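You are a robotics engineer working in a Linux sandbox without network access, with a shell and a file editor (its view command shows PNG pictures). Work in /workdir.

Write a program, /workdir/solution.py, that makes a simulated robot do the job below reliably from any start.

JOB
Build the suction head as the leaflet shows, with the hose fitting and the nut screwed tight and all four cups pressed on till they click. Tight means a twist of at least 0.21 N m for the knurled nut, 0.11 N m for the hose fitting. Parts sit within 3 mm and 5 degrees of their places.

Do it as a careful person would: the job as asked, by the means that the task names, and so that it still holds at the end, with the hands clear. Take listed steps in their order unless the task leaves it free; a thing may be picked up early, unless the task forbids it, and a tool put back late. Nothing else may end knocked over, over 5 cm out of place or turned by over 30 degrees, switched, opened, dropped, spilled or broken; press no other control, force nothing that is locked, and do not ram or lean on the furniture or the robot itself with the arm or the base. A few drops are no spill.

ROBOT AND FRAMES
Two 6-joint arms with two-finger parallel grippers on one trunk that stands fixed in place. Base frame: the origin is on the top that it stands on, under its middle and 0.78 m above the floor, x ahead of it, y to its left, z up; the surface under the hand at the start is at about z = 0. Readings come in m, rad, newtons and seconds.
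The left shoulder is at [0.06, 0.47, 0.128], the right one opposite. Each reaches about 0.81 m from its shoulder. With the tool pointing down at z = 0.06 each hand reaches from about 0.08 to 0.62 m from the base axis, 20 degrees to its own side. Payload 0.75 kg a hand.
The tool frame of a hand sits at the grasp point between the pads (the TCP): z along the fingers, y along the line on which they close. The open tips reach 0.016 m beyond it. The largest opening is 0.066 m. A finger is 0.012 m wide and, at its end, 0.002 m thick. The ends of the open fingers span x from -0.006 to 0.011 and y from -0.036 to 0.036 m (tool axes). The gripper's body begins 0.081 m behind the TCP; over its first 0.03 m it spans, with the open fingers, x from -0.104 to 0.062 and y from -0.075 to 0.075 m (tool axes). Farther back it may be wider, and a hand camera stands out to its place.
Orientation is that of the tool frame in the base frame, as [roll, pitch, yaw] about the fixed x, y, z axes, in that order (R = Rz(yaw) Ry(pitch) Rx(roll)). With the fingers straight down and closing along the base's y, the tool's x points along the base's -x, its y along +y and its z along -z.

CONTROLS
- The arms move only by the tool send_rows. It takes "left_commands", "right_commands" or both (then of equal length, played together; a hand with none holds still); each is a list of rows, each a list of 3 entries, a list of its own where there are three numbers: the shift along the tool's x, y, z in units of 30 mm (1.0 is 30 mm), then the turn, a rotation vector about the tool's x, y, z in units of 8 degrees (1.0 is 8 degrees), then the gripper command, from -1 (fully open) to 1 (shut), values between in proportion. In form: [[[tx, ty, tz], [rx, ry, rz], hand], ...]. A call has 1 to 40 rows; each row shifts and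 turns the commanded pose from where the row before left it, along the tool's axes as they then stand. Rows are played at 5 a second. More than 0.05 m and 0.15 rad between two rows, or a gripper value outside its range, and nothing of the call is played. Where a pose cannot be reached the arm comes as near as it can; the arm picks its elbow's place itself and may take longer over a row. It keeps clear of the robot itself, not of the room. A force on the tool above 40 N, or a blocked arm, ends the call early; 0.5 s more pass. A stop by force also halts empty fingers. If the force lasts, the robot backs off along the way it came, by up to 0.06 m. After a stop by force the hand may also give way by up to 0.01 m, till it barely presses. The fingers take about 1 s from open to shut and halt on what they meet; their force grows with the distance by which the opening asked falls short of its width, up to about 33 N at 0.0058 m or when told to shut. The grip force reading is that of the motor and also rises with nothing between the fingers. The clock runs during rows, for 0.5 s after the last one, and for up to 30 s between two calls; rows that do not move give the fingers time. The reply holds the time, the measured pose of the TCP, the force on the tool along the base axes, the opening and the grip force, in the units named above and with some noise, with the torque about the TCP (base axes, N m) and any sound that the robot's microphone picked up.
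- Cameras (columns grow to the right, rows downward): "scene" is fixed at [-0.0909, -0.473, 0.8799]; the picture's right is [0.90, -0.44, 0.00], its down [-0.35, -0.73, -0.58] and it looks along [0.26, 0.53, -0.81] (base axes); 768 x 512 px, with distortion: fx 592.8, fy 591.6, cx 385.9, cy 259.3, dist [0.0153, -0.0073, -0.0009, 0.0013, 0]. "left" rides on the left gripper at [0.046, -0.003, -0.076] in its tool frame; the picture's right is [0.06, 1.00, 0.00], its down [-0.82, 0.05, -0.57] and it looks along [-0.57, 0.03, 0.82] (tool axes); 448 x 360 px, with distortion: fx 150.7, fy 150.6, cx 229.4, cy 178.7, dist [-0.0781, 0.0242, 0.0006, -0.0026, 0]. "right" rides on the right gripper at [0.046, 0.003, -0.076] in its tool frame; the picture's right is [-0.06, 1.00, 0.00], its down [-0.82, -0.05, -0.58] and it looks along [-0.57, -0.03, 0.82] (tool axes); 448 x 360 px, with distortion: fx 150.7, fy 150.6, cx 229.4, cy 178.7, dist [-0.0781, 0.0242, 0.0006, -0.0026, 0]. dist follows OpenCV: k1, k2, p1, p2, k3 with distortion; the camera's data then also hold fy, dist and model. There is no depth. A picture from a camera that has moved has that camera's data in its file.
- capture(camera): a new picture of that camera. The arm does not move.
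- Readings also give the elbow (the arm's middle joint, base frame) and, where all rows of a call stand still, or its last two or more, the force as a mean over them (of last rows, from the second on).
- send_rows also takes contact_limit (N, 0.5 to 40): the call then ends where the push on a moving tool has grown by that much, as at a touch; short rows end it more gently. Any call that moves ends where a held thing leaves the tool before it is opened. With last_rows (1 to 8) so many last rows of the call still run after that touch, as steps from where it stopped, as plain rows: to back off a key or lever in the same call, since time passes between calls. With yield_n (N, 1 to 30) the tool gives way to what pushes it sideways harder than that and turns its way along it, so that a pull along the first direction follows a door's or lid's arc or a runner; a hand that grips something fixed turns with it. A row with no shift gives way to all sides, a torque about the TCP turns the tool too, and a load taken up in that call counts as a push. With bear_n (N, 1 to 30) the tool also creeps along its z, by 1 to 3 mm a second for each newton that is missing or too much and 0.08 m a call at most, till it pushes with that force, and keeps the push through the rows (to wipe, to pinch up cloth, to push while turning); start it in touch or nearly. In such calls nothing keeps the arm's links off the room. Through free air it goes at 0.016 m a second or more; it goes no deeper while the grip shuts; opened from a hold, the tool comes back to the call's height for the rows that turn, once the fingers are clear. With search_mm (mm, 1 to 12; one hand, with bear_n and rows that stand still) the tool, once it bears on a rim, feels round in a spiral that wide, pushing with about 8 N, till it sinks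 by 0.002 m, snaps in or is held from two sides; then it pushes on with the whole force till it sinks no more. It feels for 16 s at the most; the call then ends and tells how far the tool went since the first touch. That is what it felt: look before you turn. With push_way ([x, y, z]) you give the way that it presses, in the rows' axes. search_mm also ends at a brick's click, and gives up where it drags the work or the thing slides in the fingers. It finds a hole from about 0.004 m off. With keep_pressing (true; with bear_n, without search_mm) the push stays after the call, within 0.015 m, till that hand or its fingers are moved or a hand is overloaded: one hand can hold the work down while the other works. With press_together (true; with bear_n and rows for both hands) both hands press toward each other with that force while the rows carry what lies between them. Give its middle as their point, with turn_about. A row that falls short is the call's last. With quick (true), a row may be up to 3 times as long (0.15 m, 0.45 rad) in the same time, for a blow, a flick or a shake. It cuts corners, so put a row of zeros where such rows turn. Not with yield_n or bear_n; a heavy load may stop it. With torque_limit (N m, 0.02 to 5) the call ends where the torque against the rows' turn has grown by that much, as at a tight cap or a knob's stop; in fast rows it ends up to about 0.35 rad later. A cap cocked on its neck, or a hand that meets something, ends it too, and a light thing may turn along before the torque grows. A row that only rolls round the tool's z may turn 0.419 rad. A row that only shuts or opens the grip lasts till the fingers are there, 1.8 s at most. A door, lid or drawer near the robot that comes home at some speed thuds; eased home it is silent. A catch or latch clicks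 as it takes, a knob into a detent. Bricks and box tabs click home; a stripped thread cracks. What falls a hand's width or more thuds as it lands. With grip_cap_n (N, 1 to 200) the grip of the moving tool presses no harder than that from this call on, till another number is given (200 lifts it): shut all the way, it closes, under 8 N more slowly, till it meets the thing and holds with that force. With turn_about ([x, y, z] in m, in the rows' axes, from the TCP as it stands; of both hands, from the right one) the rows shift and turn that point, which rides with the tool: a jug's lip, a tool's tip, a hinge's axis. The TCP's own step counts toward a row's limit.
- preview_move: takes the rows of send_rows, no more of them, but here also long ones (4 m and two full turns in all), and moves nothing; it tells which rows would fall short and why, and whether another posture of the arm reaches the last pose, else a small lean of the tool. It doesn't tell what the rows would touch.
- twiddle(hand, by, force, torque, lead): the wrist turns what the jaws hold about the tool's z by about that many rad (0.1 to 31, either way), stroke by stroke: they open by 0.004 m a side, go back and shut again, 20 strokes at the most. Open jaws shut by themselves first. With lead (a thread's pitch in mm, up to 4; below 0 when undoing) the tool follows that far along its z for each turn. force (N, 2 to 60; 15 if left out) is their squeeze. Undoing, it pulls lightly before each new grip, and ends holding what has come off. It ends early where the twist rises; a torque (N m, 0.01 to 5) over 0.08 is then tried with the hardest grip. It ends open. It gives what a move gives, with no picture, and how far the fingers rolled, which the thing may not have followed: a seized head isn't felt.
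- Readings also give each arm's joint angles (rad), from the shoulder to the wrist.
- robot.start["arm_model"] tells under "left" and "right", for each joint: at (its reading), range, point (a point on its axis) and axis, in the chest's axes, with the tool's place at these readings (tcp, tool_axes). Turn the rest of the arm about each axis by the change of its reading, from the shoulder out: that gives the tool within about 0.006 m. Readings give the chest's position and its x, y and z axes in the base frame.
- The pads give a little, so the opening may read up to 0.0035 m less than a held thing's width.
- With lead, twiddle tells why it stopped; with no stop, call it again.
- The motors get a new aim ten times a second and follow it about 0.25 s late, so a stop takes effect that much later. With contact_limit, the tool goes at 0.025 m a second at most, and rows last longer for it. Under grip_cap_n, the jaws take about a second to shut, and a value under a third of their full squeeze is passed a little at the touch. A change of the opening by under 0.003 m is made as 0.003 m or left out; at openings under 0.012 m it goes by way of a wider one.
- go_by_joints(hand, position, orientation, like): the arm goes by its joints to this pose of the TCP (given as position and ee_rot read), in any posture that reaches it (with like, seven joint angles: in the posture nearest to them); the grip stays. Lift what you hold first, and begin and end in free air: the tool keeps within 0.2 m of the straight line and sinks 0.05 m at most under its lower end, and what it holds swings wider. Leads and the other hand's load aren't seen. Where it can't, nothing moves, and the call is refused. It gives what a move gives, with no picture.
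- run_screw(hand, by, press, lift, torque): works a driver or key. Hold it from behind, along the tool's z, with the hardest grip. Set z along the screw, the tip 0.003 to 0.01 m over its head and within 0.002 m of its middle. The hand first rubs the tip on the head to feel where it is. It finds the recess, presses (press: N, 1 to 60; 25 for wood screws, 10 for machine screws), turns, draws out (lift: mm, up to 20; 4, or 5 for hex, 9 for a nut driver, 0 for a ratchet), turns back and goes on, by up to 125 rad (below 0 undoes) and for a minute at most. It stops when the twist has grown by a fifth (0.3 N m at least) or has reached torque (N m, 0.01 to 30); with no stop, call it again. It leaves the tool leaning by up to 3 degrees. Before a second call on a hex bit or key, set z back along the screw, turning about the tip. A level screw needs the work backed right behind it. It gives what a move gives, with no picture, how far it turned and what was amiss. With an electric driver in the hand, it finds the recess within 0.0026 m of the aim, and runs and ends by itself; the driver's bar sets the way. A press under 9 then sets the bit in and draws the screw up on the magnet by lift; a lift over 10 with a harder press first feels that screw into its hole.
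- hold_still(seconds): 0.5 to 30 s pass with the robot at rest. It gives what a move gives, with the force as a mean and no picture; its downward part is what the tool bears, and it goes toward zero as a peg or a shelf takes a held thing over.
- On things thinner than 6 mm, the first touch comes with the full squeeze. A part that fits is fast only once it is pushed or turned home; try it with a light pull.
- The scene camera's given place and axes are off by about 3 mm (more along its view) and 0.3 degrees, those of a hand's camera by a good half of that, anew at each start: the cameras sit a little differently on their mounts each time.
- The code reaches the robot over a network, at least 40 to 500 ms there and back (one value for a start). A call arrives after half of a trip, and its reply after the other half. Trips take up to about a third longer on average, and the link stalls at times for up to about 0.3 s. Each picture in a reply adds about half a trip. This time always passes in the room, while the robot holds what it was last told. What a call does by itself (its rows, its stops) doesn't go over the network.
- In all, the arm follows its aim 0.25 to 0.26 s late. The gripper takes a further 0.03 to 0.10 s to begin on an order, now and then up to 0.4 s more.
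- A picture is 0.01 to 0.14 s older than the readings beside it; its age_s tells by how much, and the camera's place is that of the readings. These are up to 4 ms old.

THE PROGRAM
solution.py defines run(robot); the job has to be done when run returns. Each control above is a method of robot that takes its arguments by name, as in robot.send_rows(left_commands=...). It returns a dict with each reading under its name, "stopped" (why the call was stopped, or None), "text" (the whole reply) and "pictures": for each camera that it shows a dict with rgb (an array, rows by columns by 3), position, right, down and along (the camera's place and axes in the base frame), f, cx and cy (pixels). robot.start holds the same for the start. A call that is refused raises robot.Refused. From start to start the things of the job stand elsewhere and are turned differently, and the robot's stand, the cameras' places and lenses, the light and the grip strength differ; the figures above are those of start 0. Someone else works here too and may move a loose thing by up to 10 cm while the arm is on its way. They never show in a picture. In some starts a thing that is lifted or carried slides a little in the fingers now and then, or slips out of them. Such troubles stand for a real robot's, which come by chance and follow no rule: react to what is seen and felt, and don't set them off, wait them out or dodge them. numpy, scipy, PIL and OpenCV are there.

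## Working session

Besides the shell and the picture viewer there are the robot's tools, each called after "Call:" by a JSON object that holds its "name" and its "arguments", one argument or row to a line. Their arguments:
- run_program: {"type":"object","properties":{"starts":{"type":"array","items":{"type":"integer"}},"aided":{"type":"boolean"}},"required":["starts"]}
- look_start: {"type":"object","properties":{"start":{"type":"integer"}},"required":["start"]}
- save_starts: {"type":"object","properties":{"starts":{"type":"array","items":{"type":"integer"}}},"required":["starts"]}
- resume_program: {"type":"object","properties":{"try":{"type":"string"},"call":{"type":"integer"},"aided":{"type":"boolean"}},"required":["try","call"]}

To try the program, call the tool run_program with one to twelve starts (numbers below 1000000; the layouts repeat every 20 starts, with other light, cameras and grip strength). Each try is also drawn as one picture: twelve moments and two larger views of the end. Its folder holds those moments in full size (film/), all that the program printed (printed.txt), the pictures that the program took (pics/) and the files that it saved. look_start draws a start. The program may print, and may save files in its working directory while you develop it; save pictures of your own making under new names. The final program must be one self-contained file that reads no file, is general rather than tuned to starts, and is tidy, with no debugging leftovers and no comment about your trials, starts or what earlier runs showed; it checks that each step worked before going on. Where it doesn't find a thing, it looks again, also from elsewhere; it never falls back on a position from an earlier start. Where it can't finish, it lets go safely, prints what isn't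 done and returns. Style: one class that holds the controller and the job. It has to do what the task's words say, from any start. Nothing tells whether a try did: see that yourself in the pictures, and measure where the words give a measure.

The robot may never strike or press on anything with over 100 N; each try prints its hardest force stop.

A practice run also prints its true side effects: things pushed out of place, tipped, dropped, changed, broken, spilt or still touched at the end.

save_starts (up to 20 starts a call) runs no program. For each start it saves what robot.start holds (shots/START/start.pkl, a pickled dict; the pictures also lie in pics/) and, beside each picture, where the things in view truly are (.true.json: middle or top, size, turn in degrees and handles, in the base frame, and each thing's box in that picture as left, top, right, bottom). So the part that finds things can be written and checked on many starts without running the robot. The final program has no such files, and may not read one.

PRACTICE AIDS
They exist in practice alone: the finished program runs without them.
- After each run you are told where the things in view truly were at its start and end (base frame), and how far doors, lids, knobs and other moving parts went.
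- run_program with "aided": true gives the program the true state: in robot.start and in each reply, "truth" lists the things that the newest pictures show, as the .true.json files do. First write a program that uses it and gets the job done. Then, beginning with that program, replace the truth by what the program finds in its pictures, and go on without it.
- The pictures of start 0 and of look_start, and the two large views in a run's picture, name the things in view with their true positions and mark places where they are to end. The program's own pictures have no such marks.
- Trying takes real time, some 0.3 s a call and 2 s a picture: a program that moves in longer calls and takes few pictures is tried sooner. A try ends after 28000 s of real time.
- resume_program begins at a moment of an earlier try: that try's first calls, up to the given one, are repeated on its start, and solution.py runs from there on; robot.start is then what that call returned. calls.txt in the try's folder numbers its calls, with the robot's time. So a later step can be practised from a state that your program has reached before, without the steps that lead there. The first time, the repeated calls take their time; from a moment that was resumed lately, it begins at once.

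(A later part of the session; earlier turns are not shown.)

Call:
{"name": "run_program", "arguments": {
  "starts": [290,291,292,293,294,295,296,297,298,299,300,301]
}}

```text
start 290: the program ran to its end; ended at 1663 s after 851 calls; force stops 0; side effects: none; picture: runs/051_start290/film.png
truly, at the start (base frame, m): manifold block middle [0.232, -0.063, 0.037], turned -90.0 degrees; fibre gasket middle [0.367, 0.107, 0.016], turned -90.0 degrees; clamp plate middle [0.367, -0.143, 0.018], turned -90.0 degrees; cup stem middle [0.124, 0.124, 0.008], turned -95.0 degrees; cup stem middle [0.152, 0.176, 0.028], turned 28.0 degrees; cup stem middle [0.31, -0.046, 0.034], turned 155.0 degrees; cup stem middle [0.262, 0.131, 0.034], turned 144.0 degrees; bellows cup middle [0.146, -0.043, 0.012], turned 113.0 degrees; bellows cup middle [0.17, -0.137, 0.019], turned 36.0 degrees; bellows cup middle [0.302, -0.103, 0.019], turned 50.0 degrees; bellows cup middle [0.212, -0.303, 0.019], turned -132.0 degrees; knurled nut middle [0.321, 0.306, 0.016], turned 104.0 degrees; hose fitting middle [0.364, -0.348, 0.017], turned -74.0 degrees; suction kit board middle [0.292, -0.018, 0.012], turned -90.0 degrees; suction head leaflet middle [0.525, 0.175, 0.133], turned -90.0 degrees; letter m middle [0.511, -0.088, 0.03], turned -98.0 degrees
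truly, at the end (base frame, m): manifold block middle [0.231, -0.064, 0.037], turned -91.0 degrees; fibre gasket middle [0.231, -0.05, 0.039], turned -91.0 degrees; clamp plate middle [0.231, -0.048, 0.05], turned -91.0 degrees; cup stem middle [0.233, 0.035, 0.053], turned -78.0 degrees; cup stem middle [0.232, -0.005, 0.053], turned 28.0 degrees; cup stem middle [0.23, -0.133, 0.053], turned 154.0 degrees; cup stem middle [0.231, -0.093, 0.053], turned 134.0 degrees; bellows cup middle [0.233, 0.035, 0.084], turned -162.0 degrees; bellows cup middle [0.231, -0.093, 0.084], turned 81.0 degrees; bellows cup middle [0.232, -0.005, 0.084], turned 72.0 degrees; bellows cup middle [0.23, -0.133, 0.084], turned -115.0 degrees; knurled nut middle [0.231, -0.049, 0.064], turned 5.0 degrees; hose fitting middle [0.23, -0.171, 0.047], turned 35.0 degrees; letter a middle [0.59, -0.364, 0.072], turned -11.0 degrees; letter w middle [0.609, -0.434, 0.072], turned -101.0 degrees; letter r middle [0.591, -0.304, 0.072], turned -101.0 degrees
The suction head is built.

start 291: the program ran to its end; ended at 1173 s after 647 calls; force stops 0; side effects: none; picture: runs/051_start291/film.png
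truly, at the start (base frame, m): manifold block middle [0.232, -0.013, 0.037], turned -90.0 degrees; fibre gasket middle [0.367, 0.157, 0.016], turned -90.0 degrees; clamp plate middle [0.367, -0.093, 0.018], turned -90.0 degrees; cup stem middle [0.227, 0.369, 0.028], turned 160.0 degrees; cup stem middle [0.304, 0.058, 0.034], turned -88.0 degrees; cup stem middle [0.122, 0.109, 0.008], turned -89.0 degrees; cup stem middle [0.174, 0.023, 0.034], turned 67.0 degrees; bellows cup middle [0.311, -0.119, 0.019], turned 63.0 degrees; bellows cup middle [0.431, -0.163, 0.013], turned -168.0 degrees; bellows cup middle [0.309, -0.192, 0.019], turned -144.0 degrees; bellows cup middle [0.391, -0.307, 0.013], turned -23.0 degrees; knurled nut middle [0.357, 0.322, 0.016], turned 25.0 degrees; hose fitting middle [0.21, -0.272, 0.017], turned -140.0 degrees; suction kit board middle [0.292, 0.032, 0.012], turned -90.0 degrees; suction head leaflet middle [0.525, 0.225, 0.133], turned -90.0 degrees; letter m middle [0.511, -0.038, 0.03], turned -98.0 degrees
truly, at the end (base frame, m): manifold block middle [0.232, -0.014, 0.037], turned -90.0 degrees; fibre gasket middle [0.232, 0.001, 0.039], turned -90.0 degrees; clamp plate middle [0.233, 0.001, 0.05], turned 89.0 degrees; cup stem middle [0.233, 0.085, 0.053], turned 121.0 degrees; cup stem middle [0.232, -0.043, 0.053], turned -102.0 degrees; cup stem middle [0.233, 0.045, 0.053], turned 65.0 degrees; cup stem middle [0.231, -0.083, 0.053], turned 56.0 degrees; bellows cup middle [0.233, 0.085, 0.084], turned 74.0 degrees; bellows cup middle [0.233, 0.045, 0.084], turned -145.0 degrees; bellows cup middle [0.232, -0.043, 0.084], turned -119.0 degrees; bellows cup middle [0.231, -0.083, 0.084], turned 15.0 degrees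; knurled nut middle [0.232, 0.001, 0.064], turned -101.0 degrees; hose fitting middle [0.231, -0.121, 0.047], turned -26.0 degrees; suction head leaflet middle [0.525, 0.225, 0.133], turned -90.0 degrees; letter w middle [0.609, -0.384, 0.072], turned -101.0 degrees; letter a middle [0.59, -0.314, 0.072], turned -11.0 degrees
The suction head is built.

start 292: the program ran to its end; ended at 1570 s after 880 calls; force stops 0; side effects: none; picture: runs/051_start292/film.png
truly, at the start (base frame, m): manifold block middle [0.236, -0.173, 0.035], turned -13.0 degrees; fibre gasket middle [0.417, 0.057, 0.016], turned -90.0 degrees; clamp plate middle [0.417, -0.193, 0.018], turned -90.0 degrees; cup stem middle [0.226, 0.103, 0.034], turned -30.0 degrees; cup stem middle [0.362, 0.071, 0.034], turned 30.0 degrees; cup stem middle [0.414, 0.27, 0.028], turned -152.0 degrees; cup stem middle [0.309, 0.074, 0.034], turned -132.0 degrees; bellows cup middle [0.271, -0.294, 0.019], turned -55.0 degrees; bellows cup middle [0.224, -0.363, 0.019], turned -38.0 degrees; bellows cup middle [0.344, -0.298, 0.019], turned -172.0 degrees; bellows cup middle [0.495, -0.374, 0.013], turned 91.0 degrees; knurled nut middle [0.399, 0.217, 0.016], turned -34.0 degrees; hose fitting middle [0.36, -0.394, 0.017], turned -24.0 degrees; letter a middle [0.64, -0.414, 0.072], turned -11.0 degrees; letter r middle [0.641, -0.354, 0.072], turned -101.0 degrees; letter w middle [0.659, -0.484, 0.072], turned -101.0 degrees
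truly, at the end (base frame, m): manifold block middle [0.247, -0.09, 0.037], turned -90.0 degrees; fibre gasket middle [0.246, -0.075, 0.039], turned -90.0 degrees; clamp plate middle [0.247, -0.074, 0.05], turned -91.0 degrees; cup stem middle [0.247, -0.031, 0.053], turned -37.0 degrees; cup stem middle [0.246, -0.159, 0.053], turned 38.0 degrees; cup stem middle [0.247, 0.009, 0.053], turned 144.0 degrees; cup stem middle [0.246, -0.119, 0.053], turned -129.0 degrees; bellows cup middle [0.247, 0.009, 0.084], turned -31.0 degrees; bellows cup middle [0.246, -0.119, 0.084], turned -13.0 degrees; bellows cup middle [0.247, -0.031, 0.084], turned -99.0 degrees; bellows cup middle [0.246, -0.159, 0.084], turned -36.0 degrees; knurled nut middle [0.247, -0.075, 0.064], turned -49.0 degrees; hose fitting middle [0.246, -0.197, 0.047], turned -30.0 degrees; letter a middle [0.64, -0.414, 0.072], turned -11.0 degrees; letter w middle [0.659, -0.484, 0.072], turned -101.0 degrees; letter r middle [0.641, -0.354, 0.072], turned -101.0 degrees
The suction head is built.

start 293: the program ran to its end; ended at 1422 s after 710 calls; force stops 0; side effects: none; picture: runs/051_start293/film.png
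truly, at the start (base frame, m): manifold block middle [0.157, -0.031, 0.035], turned -104.0 degrees; fibre gasket middle [0.367, 0.107, 0.016], turned -90.0 degrees; clamp plate middle [0.367, -0.143, 0.018], turned -90.0 degrees; cup stem middle [0.311, 0.212, 0.034], turned -99.0 degrees; cup stem middle [0.271, -0.004, 0.034], turned 110.0 degrees; cup stem middle [0.369, 0.353, 0.008], turned 164.0 degrees; cup stem middle [0.185, 0.267, 0.034], turned -99.0 degrees; bellows cup middle [0.42, -0.175, 0.019], turned 169.0 degrees; bellows cup middle [0.176, -0.374, 0.012], turned -158.0 degrees; bellows cup middle [0.245, -0.371, 0.012], turned -125.0 degrees; bellows cup middle [0.349, -0.286, 0.019], turned 129.0 degrees; knurled nut middle [0.291, 0.265, 0.016], turned -54.0 degrees; hose fitting middle [0.177, -0.198, 0.017], turned 75.0 degrees; suction head leaflet middle [0.525, 0.175, 0.133], turned -90.0 degrees; suction kit board middle [0.292, -0.018, 0.012], turned -90.0 degrees; letter m middle [0.511, -0.088, 0.03], turned -98.0 degrees
truly, at the end (base frame, m): manifold block middle [0.197, -0.024, 0.037], turned -91.0 degrees; fibre gasket middle [0.198, -0.009, 0.039], turned -91.0 degrees; clamp plate middle [0.197, -0.008, 0.05], turned -91.0 degrees; cup stem middle [0.197, -0.053, 0.053], turned -128.0 degrees; cup stem middle [0.197, -0.093, 0.053], turned 113.0 degrees; cup stem middle [0.199, 0.075, 0.053], turned -18.0 degrees; cup stem middle [0.198, 0.035, 0.053], turned -109.0 degrees; bellows cup middle [0.199, 0.075, 0.084], turned -149.0 degrees; bellows cup middle [0.197, -0.093, 0.084], turned -165.0 degrees; bellows cup middle [0.197, -0.053, 0.084], turned 147.0 degrees; bellows cup middle [0.198, 0.035, 0.084], turned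 180.0 degrees; knurled nut middle [0.197, -0.009, 0.064], turned -141.0 degrees; hose fitting middle [0.196, -0.131, 0.047], turned -21.0 degrees; letter a middle [0.59, -0.364, 0.072], turned -11.0 degrees; letter w middle [0.609, -0.434, 0.072], turned -101.0 degrees; letter r middle [0.591, -0.304, 0.072], turned -101.0 degrees
The suction head is built.

start 294: the program ran to its end; ended at 2508 s after 1128 calls; force stops 0; side effects: none; picture: runs/051_start294/film.png
truly, at the start (base frame, m): manifold block middle [0.192, -0.04, 0.035], turned -170.0 degrees; fibre gasket middle [0.356, 0.061, 0.016], turned -90.0 degrees; clamp plate middle [0.357, -0.189, 0.018], turned -90.0 degrees; cup stem middle [0.226, 0.306, 0.008], turned 17.0 degrees; cup stem middle [0.173, -0.146, 0.034], turned -95.0 degrees; cup stem middle [0.364, 0.236, 0.034], turned 116.0 degrees; cup stem middle [0.298, 0.14, 0.034], turned 95.0 degrees; bellows cup middle [0.227, -0.384, 0.019], turned -20.0 degrees; bellows cup middle [0.239, -0.205, 0.019], turned -72.0 degrees; bellows cup middle [0.206, -0.303, 0.019], turned -136.0 degrees; bellows cup middle [0.431, -0.258, 0.012], turned 80.0 degrees; knurled nut middle [0.258, 0.095, 0.016], turned 56.0 degrees; hose fitting middle [0.369, -0.361, 0.017], turned -138.0 degrees; suction head leaflet middle [0.525, 0.125, 0.133], turned -90.0 degrees; suction kit board middle [0.282, -0.064, 0.012], turned -90.0 degrees; letter m middle [0.511, -0.138, 0.03], turned -98.0 degrees
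truly, at the end (base frame, m): manifold block middle [0.262, -0.038, 0.037], turned -92.0 degrees; fibre gasket middle [0.262, -0.023, 0.039], turned -92.0 degrees; clamp plate middle [0.262, -0.023, 0.05], turned -92.0 degrees; cup stem middle [0.265, 0.061, 0.053], turned 67.0 degrees; cup stem middle [0.259, -0.107, 0.053], turned -103.0 degrees; cup stem middle [0.264, 0.021, 0.053], turned 126.0 degrees; cup stem middle [0.261, -0.067, 0.053], turned 77.0 degrees; bellows cup middle [0.259, -0.107, 0.084], turned 10.0 degrees; bellows cup middle [0.265, 0.061, 0.084], turned -77.0 degrees; bellows cup middle [0.261, -0.067, 0.084], turned -33.0 degrees; bellows cup middle [0.264, 0.021, 0.084], turned -58.0 degrees; knurled nut middle [0.262, -0.023, 0.064], turned -30.0 degrees; hose fitting middle [0.259, -0.145, 0.047], turned -65.0 degrees; letter a middle [0.59, -0.414, 0.072], turned -11.0 degrees; letter w middle [0.609, -0.484, 0.072], turned -101.0 degrees; letter r middle [0.591, -0.354, 0.072], turned -101.0 degrees
The suction head is built.

start 295: the program ran to its end; ended at 1328 s after 703 calls; force stops 0; side effects: none; picture: runs/051_start295/film.png
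truly, at the start (base frame, m): manifold block middle [0.251, -0.071, 0.037], turned 88.0 degrees; fibre gasket middle [0.417, 0.107, 0.016], turned -90.0 degrees; clamp plate middle [0.417, -0.143, 0.018], turned -90.0 degrees; cup stem middle [0.443, 0.277, 0.034], turned 94.0 degrees; cup stem middle [0.227, 0.296, 0.034], turned 72.0 degrees; cup stem middle [0.353, -0.028, 0.034], turned -63.0 degrees; cup stem middle [0.371, 0.085, 0.034], turned 95.0 degrees; bellows cup middle [0.353, -0.372, 0.012], turned 169.0 degrees; bellows cup middle [0.356, -0.094, 0.019], turned -2.0 degrees; bellows cup middle [0.355, -0.227, 0.019], turned 149.0 degrees; bellows cup middle [0.396, -0.366, 0.012], turned 4.0 degrees; knurled nut middle [0.342, 0.214, 0.016], turned 5.0 degrees; hose fitting middle [0.433, -0.288, 0.017], turned -112.0 degrees; suction kit board middle [0.342, -0.018, 0.012], turned -90.0 degrees; suction head leaflet middle [0.575, 0.175, 0.133], turned -90.0 degrees; letter m middle [0.561, -0.088, 0.03], turned -98.0 degrees
truly, at the end (base frame, m): manifold block middle [0.251, -0.071, 0.037], turned 88.0 degrees; fibre gasket middle [0.25, -0.086, 0.039], turned -92.0 degrees; clamp plate middle [0.25, -0.086, 0.05], turned -92.0 degrees; cup stem middle [0.252, -0.042, 0.053], turned 121.0 degrees; cup stem middle [0.253, -0.002, 0.053], turned 48.0 degrees; cup stem middle [0.248, -0.17, 0.053], turned -59.0 degrees; bellows cup middle [0.249, -0.13, 0.084], turned 120.0 degrees; bellows cup middle [0.253, -0.002, 0.084], turned 17.0 degrees; bellows cup middle [0.252, -0.042, 0.084], turned 176.0 degrees; bellows cup middle [0.248, -0.17, 0.084], turned 2.0 degrees; knurled nut middle [0.25, -0.086, 0.064], turned -49.0 degrees; hose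 fitting middle [0.255, 0.036, 0.047], turned 38.0 degrees; letter a middle [0.64, -0.364, 0.072], turned -11.0 degrees; letter w middle [0.659, -0.434, 0.072], turned -101.0 degrees; letter r middle [0.641, -0.304, 0.072], turned -101.0 degrees
The suction head is built.

start 296: the program ran to its end; ended at 1419 s after 725 calls; force stops 0; side effects: none; picture: runs/051_start296/film.png
truly, at the start (base frame, m): manifold block middle [0.282, -0.113, 0.037], turned -90.0 degrees; fibre gasket middle [0.417, 0.057, 0.016], turned -90.0 degrees; clamp plate middle [0.417, -0.193, 0.018], turned -90.0 degrees; cup stem middle [0.229, 0.203, 0.034], turned -113.0 degrees; cup stem middle [0.351, -0.094, 0.034], turned 82.0 degrees; cup stem middle [0.348, 0.082, 0.034], turned 82.0 degrees; cup stem middle [0.348, 0.247, 0.034], turned 45.0 degrees; bellows cup middle [0.353, -0.316, 0.019], turned 174.0 degrees; bellows cup middle [0.347, -0.232, 0.019], turned 176.0 degrees; bellows cup middle [0.416, -0.351, 0.019], turned 24.0 degrees; knurled nut middle [0.28, 0.247, 0.016], turned 27.0 degrees; hose fitting middle [0.485, -0.283, 0.011], turned -31.0 degrees; suction kit board middle [0.342, -0.068, 0.012], turned -90.0 degrees; suction head leaflet middle [0.575, 0.125, 0.133], turned -90.0 degrees; letter m middle [0.561, -0.138, 0.03], turned -98.0 degrees; letter r middle [0.641, -0.354, 0.072], turned -101.0 degrees
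truly, at the end (base frame, m): manifold block middle [0.281, -0.115, 0.037], turned -91.0 degrees; fibre gasket middle [0.281, -0.1, 0.039], turned -91.0 degrees; clamp plate middle [0.281, -0.1, 0.05], turned -91.0 degrees; cup stem middle [0.281, -0.056, 0.053], turned -121.0 degrees; cup stem middle [0.28, -0.184, 0.053], turned 80.0 degrees; cup stem middle [0.28, -0.144, 0.053], turned 102.0 degrees; cup stem middle [0.282, -0.016, 0.053], turned 16.0 degrees; bellows cup middle [0.28, -0.184, 0.084], turned -36.0 degrees; bellows cup middle [0.281, -0.056, 0.084], turned -150.0 degrees; bellows cup middle [0.282, -0.016, 0.084], turned -163.0 degrees; bellows cup middle [0.28, -0.144, 0.084], turned 64.0 degrees; knurled nut middle [0.281, -0.1, 0.064], turned -35.0 degrees; hose fitting middle [0.28, -0.222, 0.047], turned 18.0 degrees; letter a middle [0.64, -0.414, 0.072], turned -11.0 degrees; letter w middle [0.659, -0.484, 0.072], turned -101.0 degrees; letter r middle [0.641, -0.354, 0.072], turned -101.0 degrees
The suction head is built.

start 297: the program ran to its end; ended at 1125 s after 587 calls; force stops 0; side effects: none; picture: runs/051_start297/film.png
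truly, at the start (base frame, m): manifold block middle [0.232, -0.063, 0.037], turned -90.0 degrees; fibre gasket middle [0.367, 0.107, 0.016], turned -90.0 degrees; clamp plate middle [0.367, -0.143, 0.018], turned -90.0 degrees; cup stem middle [0.258, 0.093, 0.034], turned 98.0 degrees; cup stem middle [0.317, -0.049, 0.034], turned 120.0 degrees; cup stem middle [0.314, -0.149, 0.034], turned 156.0 degrees; cup stem middle [0.318, 0.031, 0.034], turned 135.0 degrees; bellows cup middle [0.269, -0.262, 0.019], turned -157.0 degrees; bellows cup middle [0.406, -0.29, 0.019], turned -151.0 degrees; bellows cup middle [0.431, -0.22, 0.013], turned 50.0 degrees; bellows cup middle [0.166, -0.162, 0.019], turned 58.0 degrees; knurled nut middle [0.315, 0.307, 0.016], turned -170.0 degrees; hose fitting middle [0.239, -0.347, 0.017], turned -127.0 degrees; suction kit board middle [0.292, -0.018, 0.012], turned -90.0 degrees; suction head leaflet middle [0.525, 0.175, 0.133], turned -90.0 degrees; letter m middle [0.511, -0.088, 0.03], turned -98.0 degrees
truly, at the end (base frame, m): manifold block middle [0.23, -0.068, 0.037], turned -91.0 degrees; fibre gasket middle [0.23, -0.053, 0.039], turned -91.0 degrees; clamp plate middle [0.231, -0.054, 0.05], turned -91.0 degrees; cup stem middle [0.232, 0.031, 0.053], turned 91.0 degrees; cup stem middle [0.229, -0.137, 0.053], turned 159.0 degrees; cup stem middle [0.232, -0.009, 0.053], turned 121.0 degrees; bellows cup middle [0.23, -0.097, 0.084], turned -133.0 degrees; bellows cup middle [0.229, -0.137, 0.084], turned -110.0 degrees; bellows cup middle [0.232, -0.009, 0.084], turned 59.0 degrees; bellows cup middle [0.232, 0.031, 0.084], turned 99.0 degrees; knurled nut middle [0.23, -0.053, 0.064], turned 94.0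 degrees; hose fitting middle [0.228, -0.175, 0.047], turned -32.0 degrees; letter a middle [0.59, -0.364, 0.072], turned -11.0 degrees; letter w middle [0.609, -0.434, 0.072], turned -101.0 degrees; letter r middle [0.591, -0.304, 0.072], turned -101.0 degrees; suction head leaflet middle [0.525, 0.175, 0.133], turned -90.0 degrees
The suction head is built.

start 298: the program ran to its end; ended at 1181 s after 645 calls; force stops 0; side effects: none; picture: runs/051_start298/film.png
truly, at the start (base frame, m): manifold block middle [0.193, -0.082, 0.035], turned -26.0 degrees; fibre gasket middle [0.367, 0.057, 0.016], turned -90.0 degrees; clamp plate middle [0.367, -0.193, 0.018], turned -90.0 degrees; cup stem middle [0.302, 0.255, 0.034], turned 89.0 degrees; cup stem middle [0.187, 0.208, 0.034], turned 127.0 degrees; cup stem middle [0.122, 0.051, 0.008], turned 92.0 degrees; cup stem middle [0.227, -0.186, 0.034], turned 64.0 degrees; bellows cup middle [0.324, -0.354, 0.019], turned -157.0 degrees; bellows cup middle [0.19, -0.381, 0.019], turned 135.0 degrees; bellows cup middle [0.194, -0.285, 0.019], turned -78.0 degrees; bellows cup middle [0.402, -0.328, 0.019], turned 148.0 degrees; knurled nut middle [0.347, 0.253, 0.016], turned 43.0 degrees; hose fitting middle [0.292, -0.191, 0.017], turned 20.0 degrees; suction kit board middle [0.292, -0.068, 0.012], turned -90.0 degrees; suction head leaflet middle [0.525, 0.125, 0.133], turned -90.0 degrees; letter m middle [0.511, -0.138, 0.03], turned -98.0 degrees
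truly, at the end (base frame, m): manifold block middle [0.271, -0.013, 0.037], turned -91.0 degrees; fibre gasket middle [0.271, 0.002, 0.039], turned -91.0 degrees; clamp plate middle [0.27, 0.003, 0.05], turned -91.0 degrees; cup stem middle [0.272, 0.086, 0.053], turned 69.0 degrees; cup stem middle [0.271, 0.046, 0.053], turned 127.0 degrees; cup stem middle [0.27, -0.042, 0.053], turned 48.0 degrees; cup stem middle [0.269, -0.082, 0.053], turned 68.0 degrees; bellows cup middle [0.27, -0.042, 0.084], turned -108.0 degrees; bellows cup middle [0.269, -0.082, 0.084], turned 160.0 degrees; bellows cup middle [0.272, 0.086, 0.084], turned -8.0 degrees; bellows cup middle [0.271, 0.046, 0.084], turned -166.0 degrees; knurled nut middle [0.271, 0.002, 0.064], turned -68.0 degrees; hose fitting middle [0.269, -0.12, 0.047], turned -30.0 degrees; letter a middle [0.59, -0.414, 0.072], turned -11.0 degrees; letter w middle [0.609, -0.484, 0.072], turned -101.0 degrees; letter r middle [0.591, -0.354, 0.072], turned -101.0 degrees
The suction head is built.

start 299: the program ran to its end; ended at 1381 s after 781 calls; force stops 0; side effects: none; picture: runs/051_start299/film.png
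truly, at the start (base frame, m): manifold block middle [0.209, -0.13, 0.037], turned -70.0 degrees; fibre gasket middle [0.367, 0.057, 0.016], turned -90.0 degrees; clamp plate middle [0.367, -0.193, 0.018], turned -90.0 degrees; cup stem middle [0.204, 0.036, 0.034], turned -66.0 degrees; cup stem middle [0.18, 0.184, 0.034], turned 25.0 degrees; cup stem middle [0.166, 0.304, 0.008], turned 2.0 degrees; cup stem middle [0.252, 0.302, 0.008], turned 170.0 degrees; bellows cup middle [0.31, -0.015, 0.019], turned 65.0 degrees; bellows cup middle [0.233, -0.407, 0.013], turned -50.0 degrees; bellows cup middle [0.388, -0.396, 0.019], turned -127.0 degrees; bellows cup middle [0.315, -0.422, 0.013], turned -14.0 degrees; knurled nut middle [0.343, 0.241, 0.016], turned 169.0 degrees; hose fitting middle [0.417, -0.207, 0.017], turned 179.0 degrees; suction kit board middle [0.292, -0.068, 0.012], turned -90.0 degrees; letter r middle [0.591, -0.354, 0.072], turned -101.0 degrees; suction head leaflet middle [0.526, 0.121, 0.133], turned -90.0 degrees
truly, at the end (base frame, m): manifold block middle [0.238, -0.086, 0.037], turned -101.0 degrees; fibre gasket middle [0.241, -0.071, 0.039], turned -101.0 degrees; clamp plate middle [0.24, -0.072, 0.05], turned -101.0 degrees; cup stem middle [0.224, -0.153, 0.053], turned -76.0 degrees; cup stem middle [0.232, -0.114, 0.053], turned 48.0 degrees; cup stem middle [0.257, 0.011, 0.053], turned 99.0 degrees; cup stem middle [0.249, -0.028, 0.053], turned -24.0 degrees; bellows cup middle [0.257, 0.011, 0.084], turned 29.0 degrees; bellows cup middle [0.232, -0.114, 0.084], turned -4.0 degrees; bellows cup middle [0.249, -0.028, 0.084], turned -68.0 degrees; bellows cup middle [0.224, -0.153, 0.084], turned -63.0 degrees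; knurled nut middle [0.241, -0.071, 0.064], turned 101.0 degrees; hose fitting middle [0.218, -0.191, 0.047], turned 29.0 degrees; letter a middle [0.59, -0.414, 0.072], turned -11.0 degrees; letter w middle [0.609, -0.484, 0.072], turned -101.0 degrees; letter r middle [0.591, -0.354, 0.072], turned -101.0 degrees
The suction head is built.

start 300: the program ran to its end; ended at 1269 s after 634 calls; force stops 0; side effects: none; picture: runs/051_start300/film.png
truly, at the start (base frame, m): manifold block middle [0.228, -0.022, 0.037], turned -90.0 degrees; fibre gasket middle [0.363, 0.148, 0.016], turned -90.0 degrees; clamp plate middle [0.364, -0.102, 0.018], turned -90.0 degrees; cup stem middle [0.155, 0.266, 0.012], turned -152.0 degrees; cup stem middle [0.29, 0.349, 0.034], turned -143.0 degrees; cup stem middle [0.164, -0.005, 0.034], turned -14.0 degrees; cup stem middle [0.294, -0.024, 0.034], turned -139.0 degrees; bellows cup middle [0.307, 0.083, 0.019], turned 64.0 degrees; bellows cup middle [0.171, -0.293, 0.019], turned 78.0 degrees; bellows cup middle [0.305, -0.191, 0.019], turned -17.0 degrees; bellows cup middle [0.207, -0.175, 0.019], turned 96.0 degrees; knurled nut middle [0.276, 0.286, 0.016], turned -76.0 degrees; hose fitting middle [0.297, -0.293, 0.017], turned -164.0 degrees; suction kit board middle [0.288, 0.023, 0.012], turned -90.0 degrees; letter m middle [0.511, -0.038, 0.03], turned -98.0 degrees; suction head leaflet middle [0.525, 0.225, 0.133], turned -90.0 degrees
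truly, at the end (base frame, m): manifold block middle [0.227, -0.024, 0.037], turned -90.0 degrees; fibre gasket middle [0.228, -0.009, 0.039], turned -90.0 degrees; clamp plate middle [0.227, -0.009, 0.05], turned -90.0 degrees; cup stem middle [0.227, 0.035, 0.053], turned 27.0 degrees; cup stem middle [0.227, 0.075, 0.053], turned 174.0 degrees; cup stem middle [0.227, -0.053, 0.053], turned -18.0 degrees; cup stem middle [0.227, -0.093, 0.053], turned -136.0 degrees; bellows cup middle [0.227, 0.075, 0.084], turned 46.0 degrees; bellows cup middle [0.227, -0.093, 0.084], turned 89.0 degrees; bellows cup middle [0.227, -0.053, 0.084], turned 2.0 degrees; bellows cup middle [0.227, 0.035, 0.084], turned 102.0 degrees; knurled nut middle [0.227, -0.009, 0.064], turned -160.0 degrees; hose fitting middle [0.227, -0.131, 0.047], turned 31.0 degrees; suction head leaflet middle [0.525, 0.225, 0.133], turned -90.0 degrees; letter w middle [0.609, -0.384, 0.072], turned -101.0 degrees; letter a middle [0.59, -0.314, 0.072], turned -11.0 degrees
The suction head is built.

start 301: the program ran to its end; ended at 6142 s after 2897 calls; force stops 0; side effects: none; picture: runs/051_start301/film.png
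truly, at the start (base frame, m): manifold block middle [0.281, -0.002, 0.037], turned -116.0 degrees; fibre gasket middle [0.417, 0.107, 0.016], turned -90.0 degrees; clamp plate middle [0.417, -0.143, 0.018], turned -90.0 degrees; cup stem middle [0.297, 0.295, 0.034], turned -4.0 degrees; cup stem middle [0.351, 0.352, 0.008], turned 163.0 degrees; cup stem middle [0.332, 0.212, 0.034], turned 57.0 degrees; cup stem middle [0.247, 0.32, 0.028], turned 17.0 degrees; bellows cup middle [0.291, -0.257, 0.019], turned 177.0 degrees; bellows cup middle [0.305, -0.323, 0.019], turned 60.0 degrees; bellows cup middle [0.457, -0.31, 0.019], turned 83.0 degrees; bellows cup middle [0.235, -0.371, 0.012], turned -173.0 degrees; knurled nut middle [0.434, 0.248, 0.016], turned 61.0 degrees; hose fitting middle [0.204, -0.195, 0.014], turned -171.0 degrees; suction kit board middle [0.342, -0.018, 0.012], turned -90.0 degrees; letter m middle [0.561, -0.088, 0.03], turned -98.0 degrees; suction head leaflet middle [0.575, 0.175, 0.133], turned -90.0 degrees
truly, at the end (base frame, m): manifold block middle [0.296, -0.038, 0.037], turned -89.0 degrees; fibre gasket middle [0.296, -0.024, 0.04], turned -89.0 degrees; clamp plate middle [0.432, -0.115, 0.018], turned -90.0 degrees; cup stem middle [0.324, 0.359, 0.009], turned -18.0 degrees; cup stem middle [0.355, 0.364, 0.008], turned 172.0 degrees; cup stem middle [0.361, 0.281, 0.014], turned -46.0 degrees; cup stem middle [0.246, 0.385, 0.008], turned -3.0 degrees; bellows cup middle [0.306, -0.227, 0.019], turned 176.0 degrees; bellows cup middle [0.32, -0.293, 0.019], turned 60.0 degrees; bellows cup middle [0.472, -0.281, 0.019], turned 83.0 degrees; bellows cup middle [0.235, -0.371, 0.012], turned -173.0 degrees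; knurled nut middle [0.451, 0.276, 0.016], turned 61.0 degrees; hose fitting middle [0.297, -0.145, 0.047], turned -64.0 degrees; letter a middle [0.64, -0.364, 0.072], turned -11.0 degrees; letter w middle [0.659, -0.434, 0.072], turned -101.0 degrees; letter r middle [0.641, -0.304, 0.072], turned -101.0 degrees
Not done: lay the block ready, lay on the gasket, put in the stems, lay on the clamp plate, put on the nut, tighten the nut, put on the cups, press on the cups. Last trouble: the block has no good place.
```

```bash
cd /workdir && cmp solution.py final_050.py && echo same; ls runs/051_start301 | head; cat runs/051_start301/printed.txt; wc -l runs/051_start301/calls.txt; ls runs/051_start301/pics | wc -l; sed -n 1,5p runs/051_start301/calls.txt | cut -c1-300; cat seq.py
```

```text
same
calls.txt
film
film.png
pics
printed.txt
solution.py
Not done: lay the block ready, lay on the gasket, put in the stems, lay on the clamp plate, put on the nut, tighten the nut, put on the cups, press on the cups. Last trouble: the block has no good place.
2897 runs/051_start301/calls.txt
2426
1 0.9 s go_by_joints
2 3.8 s send_rows
3 5.0 s go_by_joints
4 8.3 s send_rows
5 8.8 s capture
import sys,glob,os,cv2,numpy as np
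d='runs/'+sys.argv[1]
P=sorted(glob.glob(d+'/pics/*.png'),key=lambda p:int(os.path.basename(p).split('_')[0]))
P=[p for p in P if '/000_' not in p]
caps=[(int(l.split()[0]),l.split()[1]) for l in open(d+'/calls.txt') if 'capture' in l]
sel=eval(sys.argv[2]); ims=[]
for k in sel:
    im=cv2.resize(cv2.imread(P[k]),(320,257)); cv2.putText(im,f'{k} c{caps[k][0]} {caps[k][1]}s',(4,16),0,.5,(0,255,0),1); ims.append(im)
ims+=[ims[0]*0]*(-len(ims)%5)
cv2.imwrite('v/a.png',np.vstack([np.hstack(ims[i:i+5]) for i in range(0,len(ims),5)])); print(len(P),len(caps),[ (k,caps[k][0]) for k,p in enumerate(P) if 'scene' in p])
```

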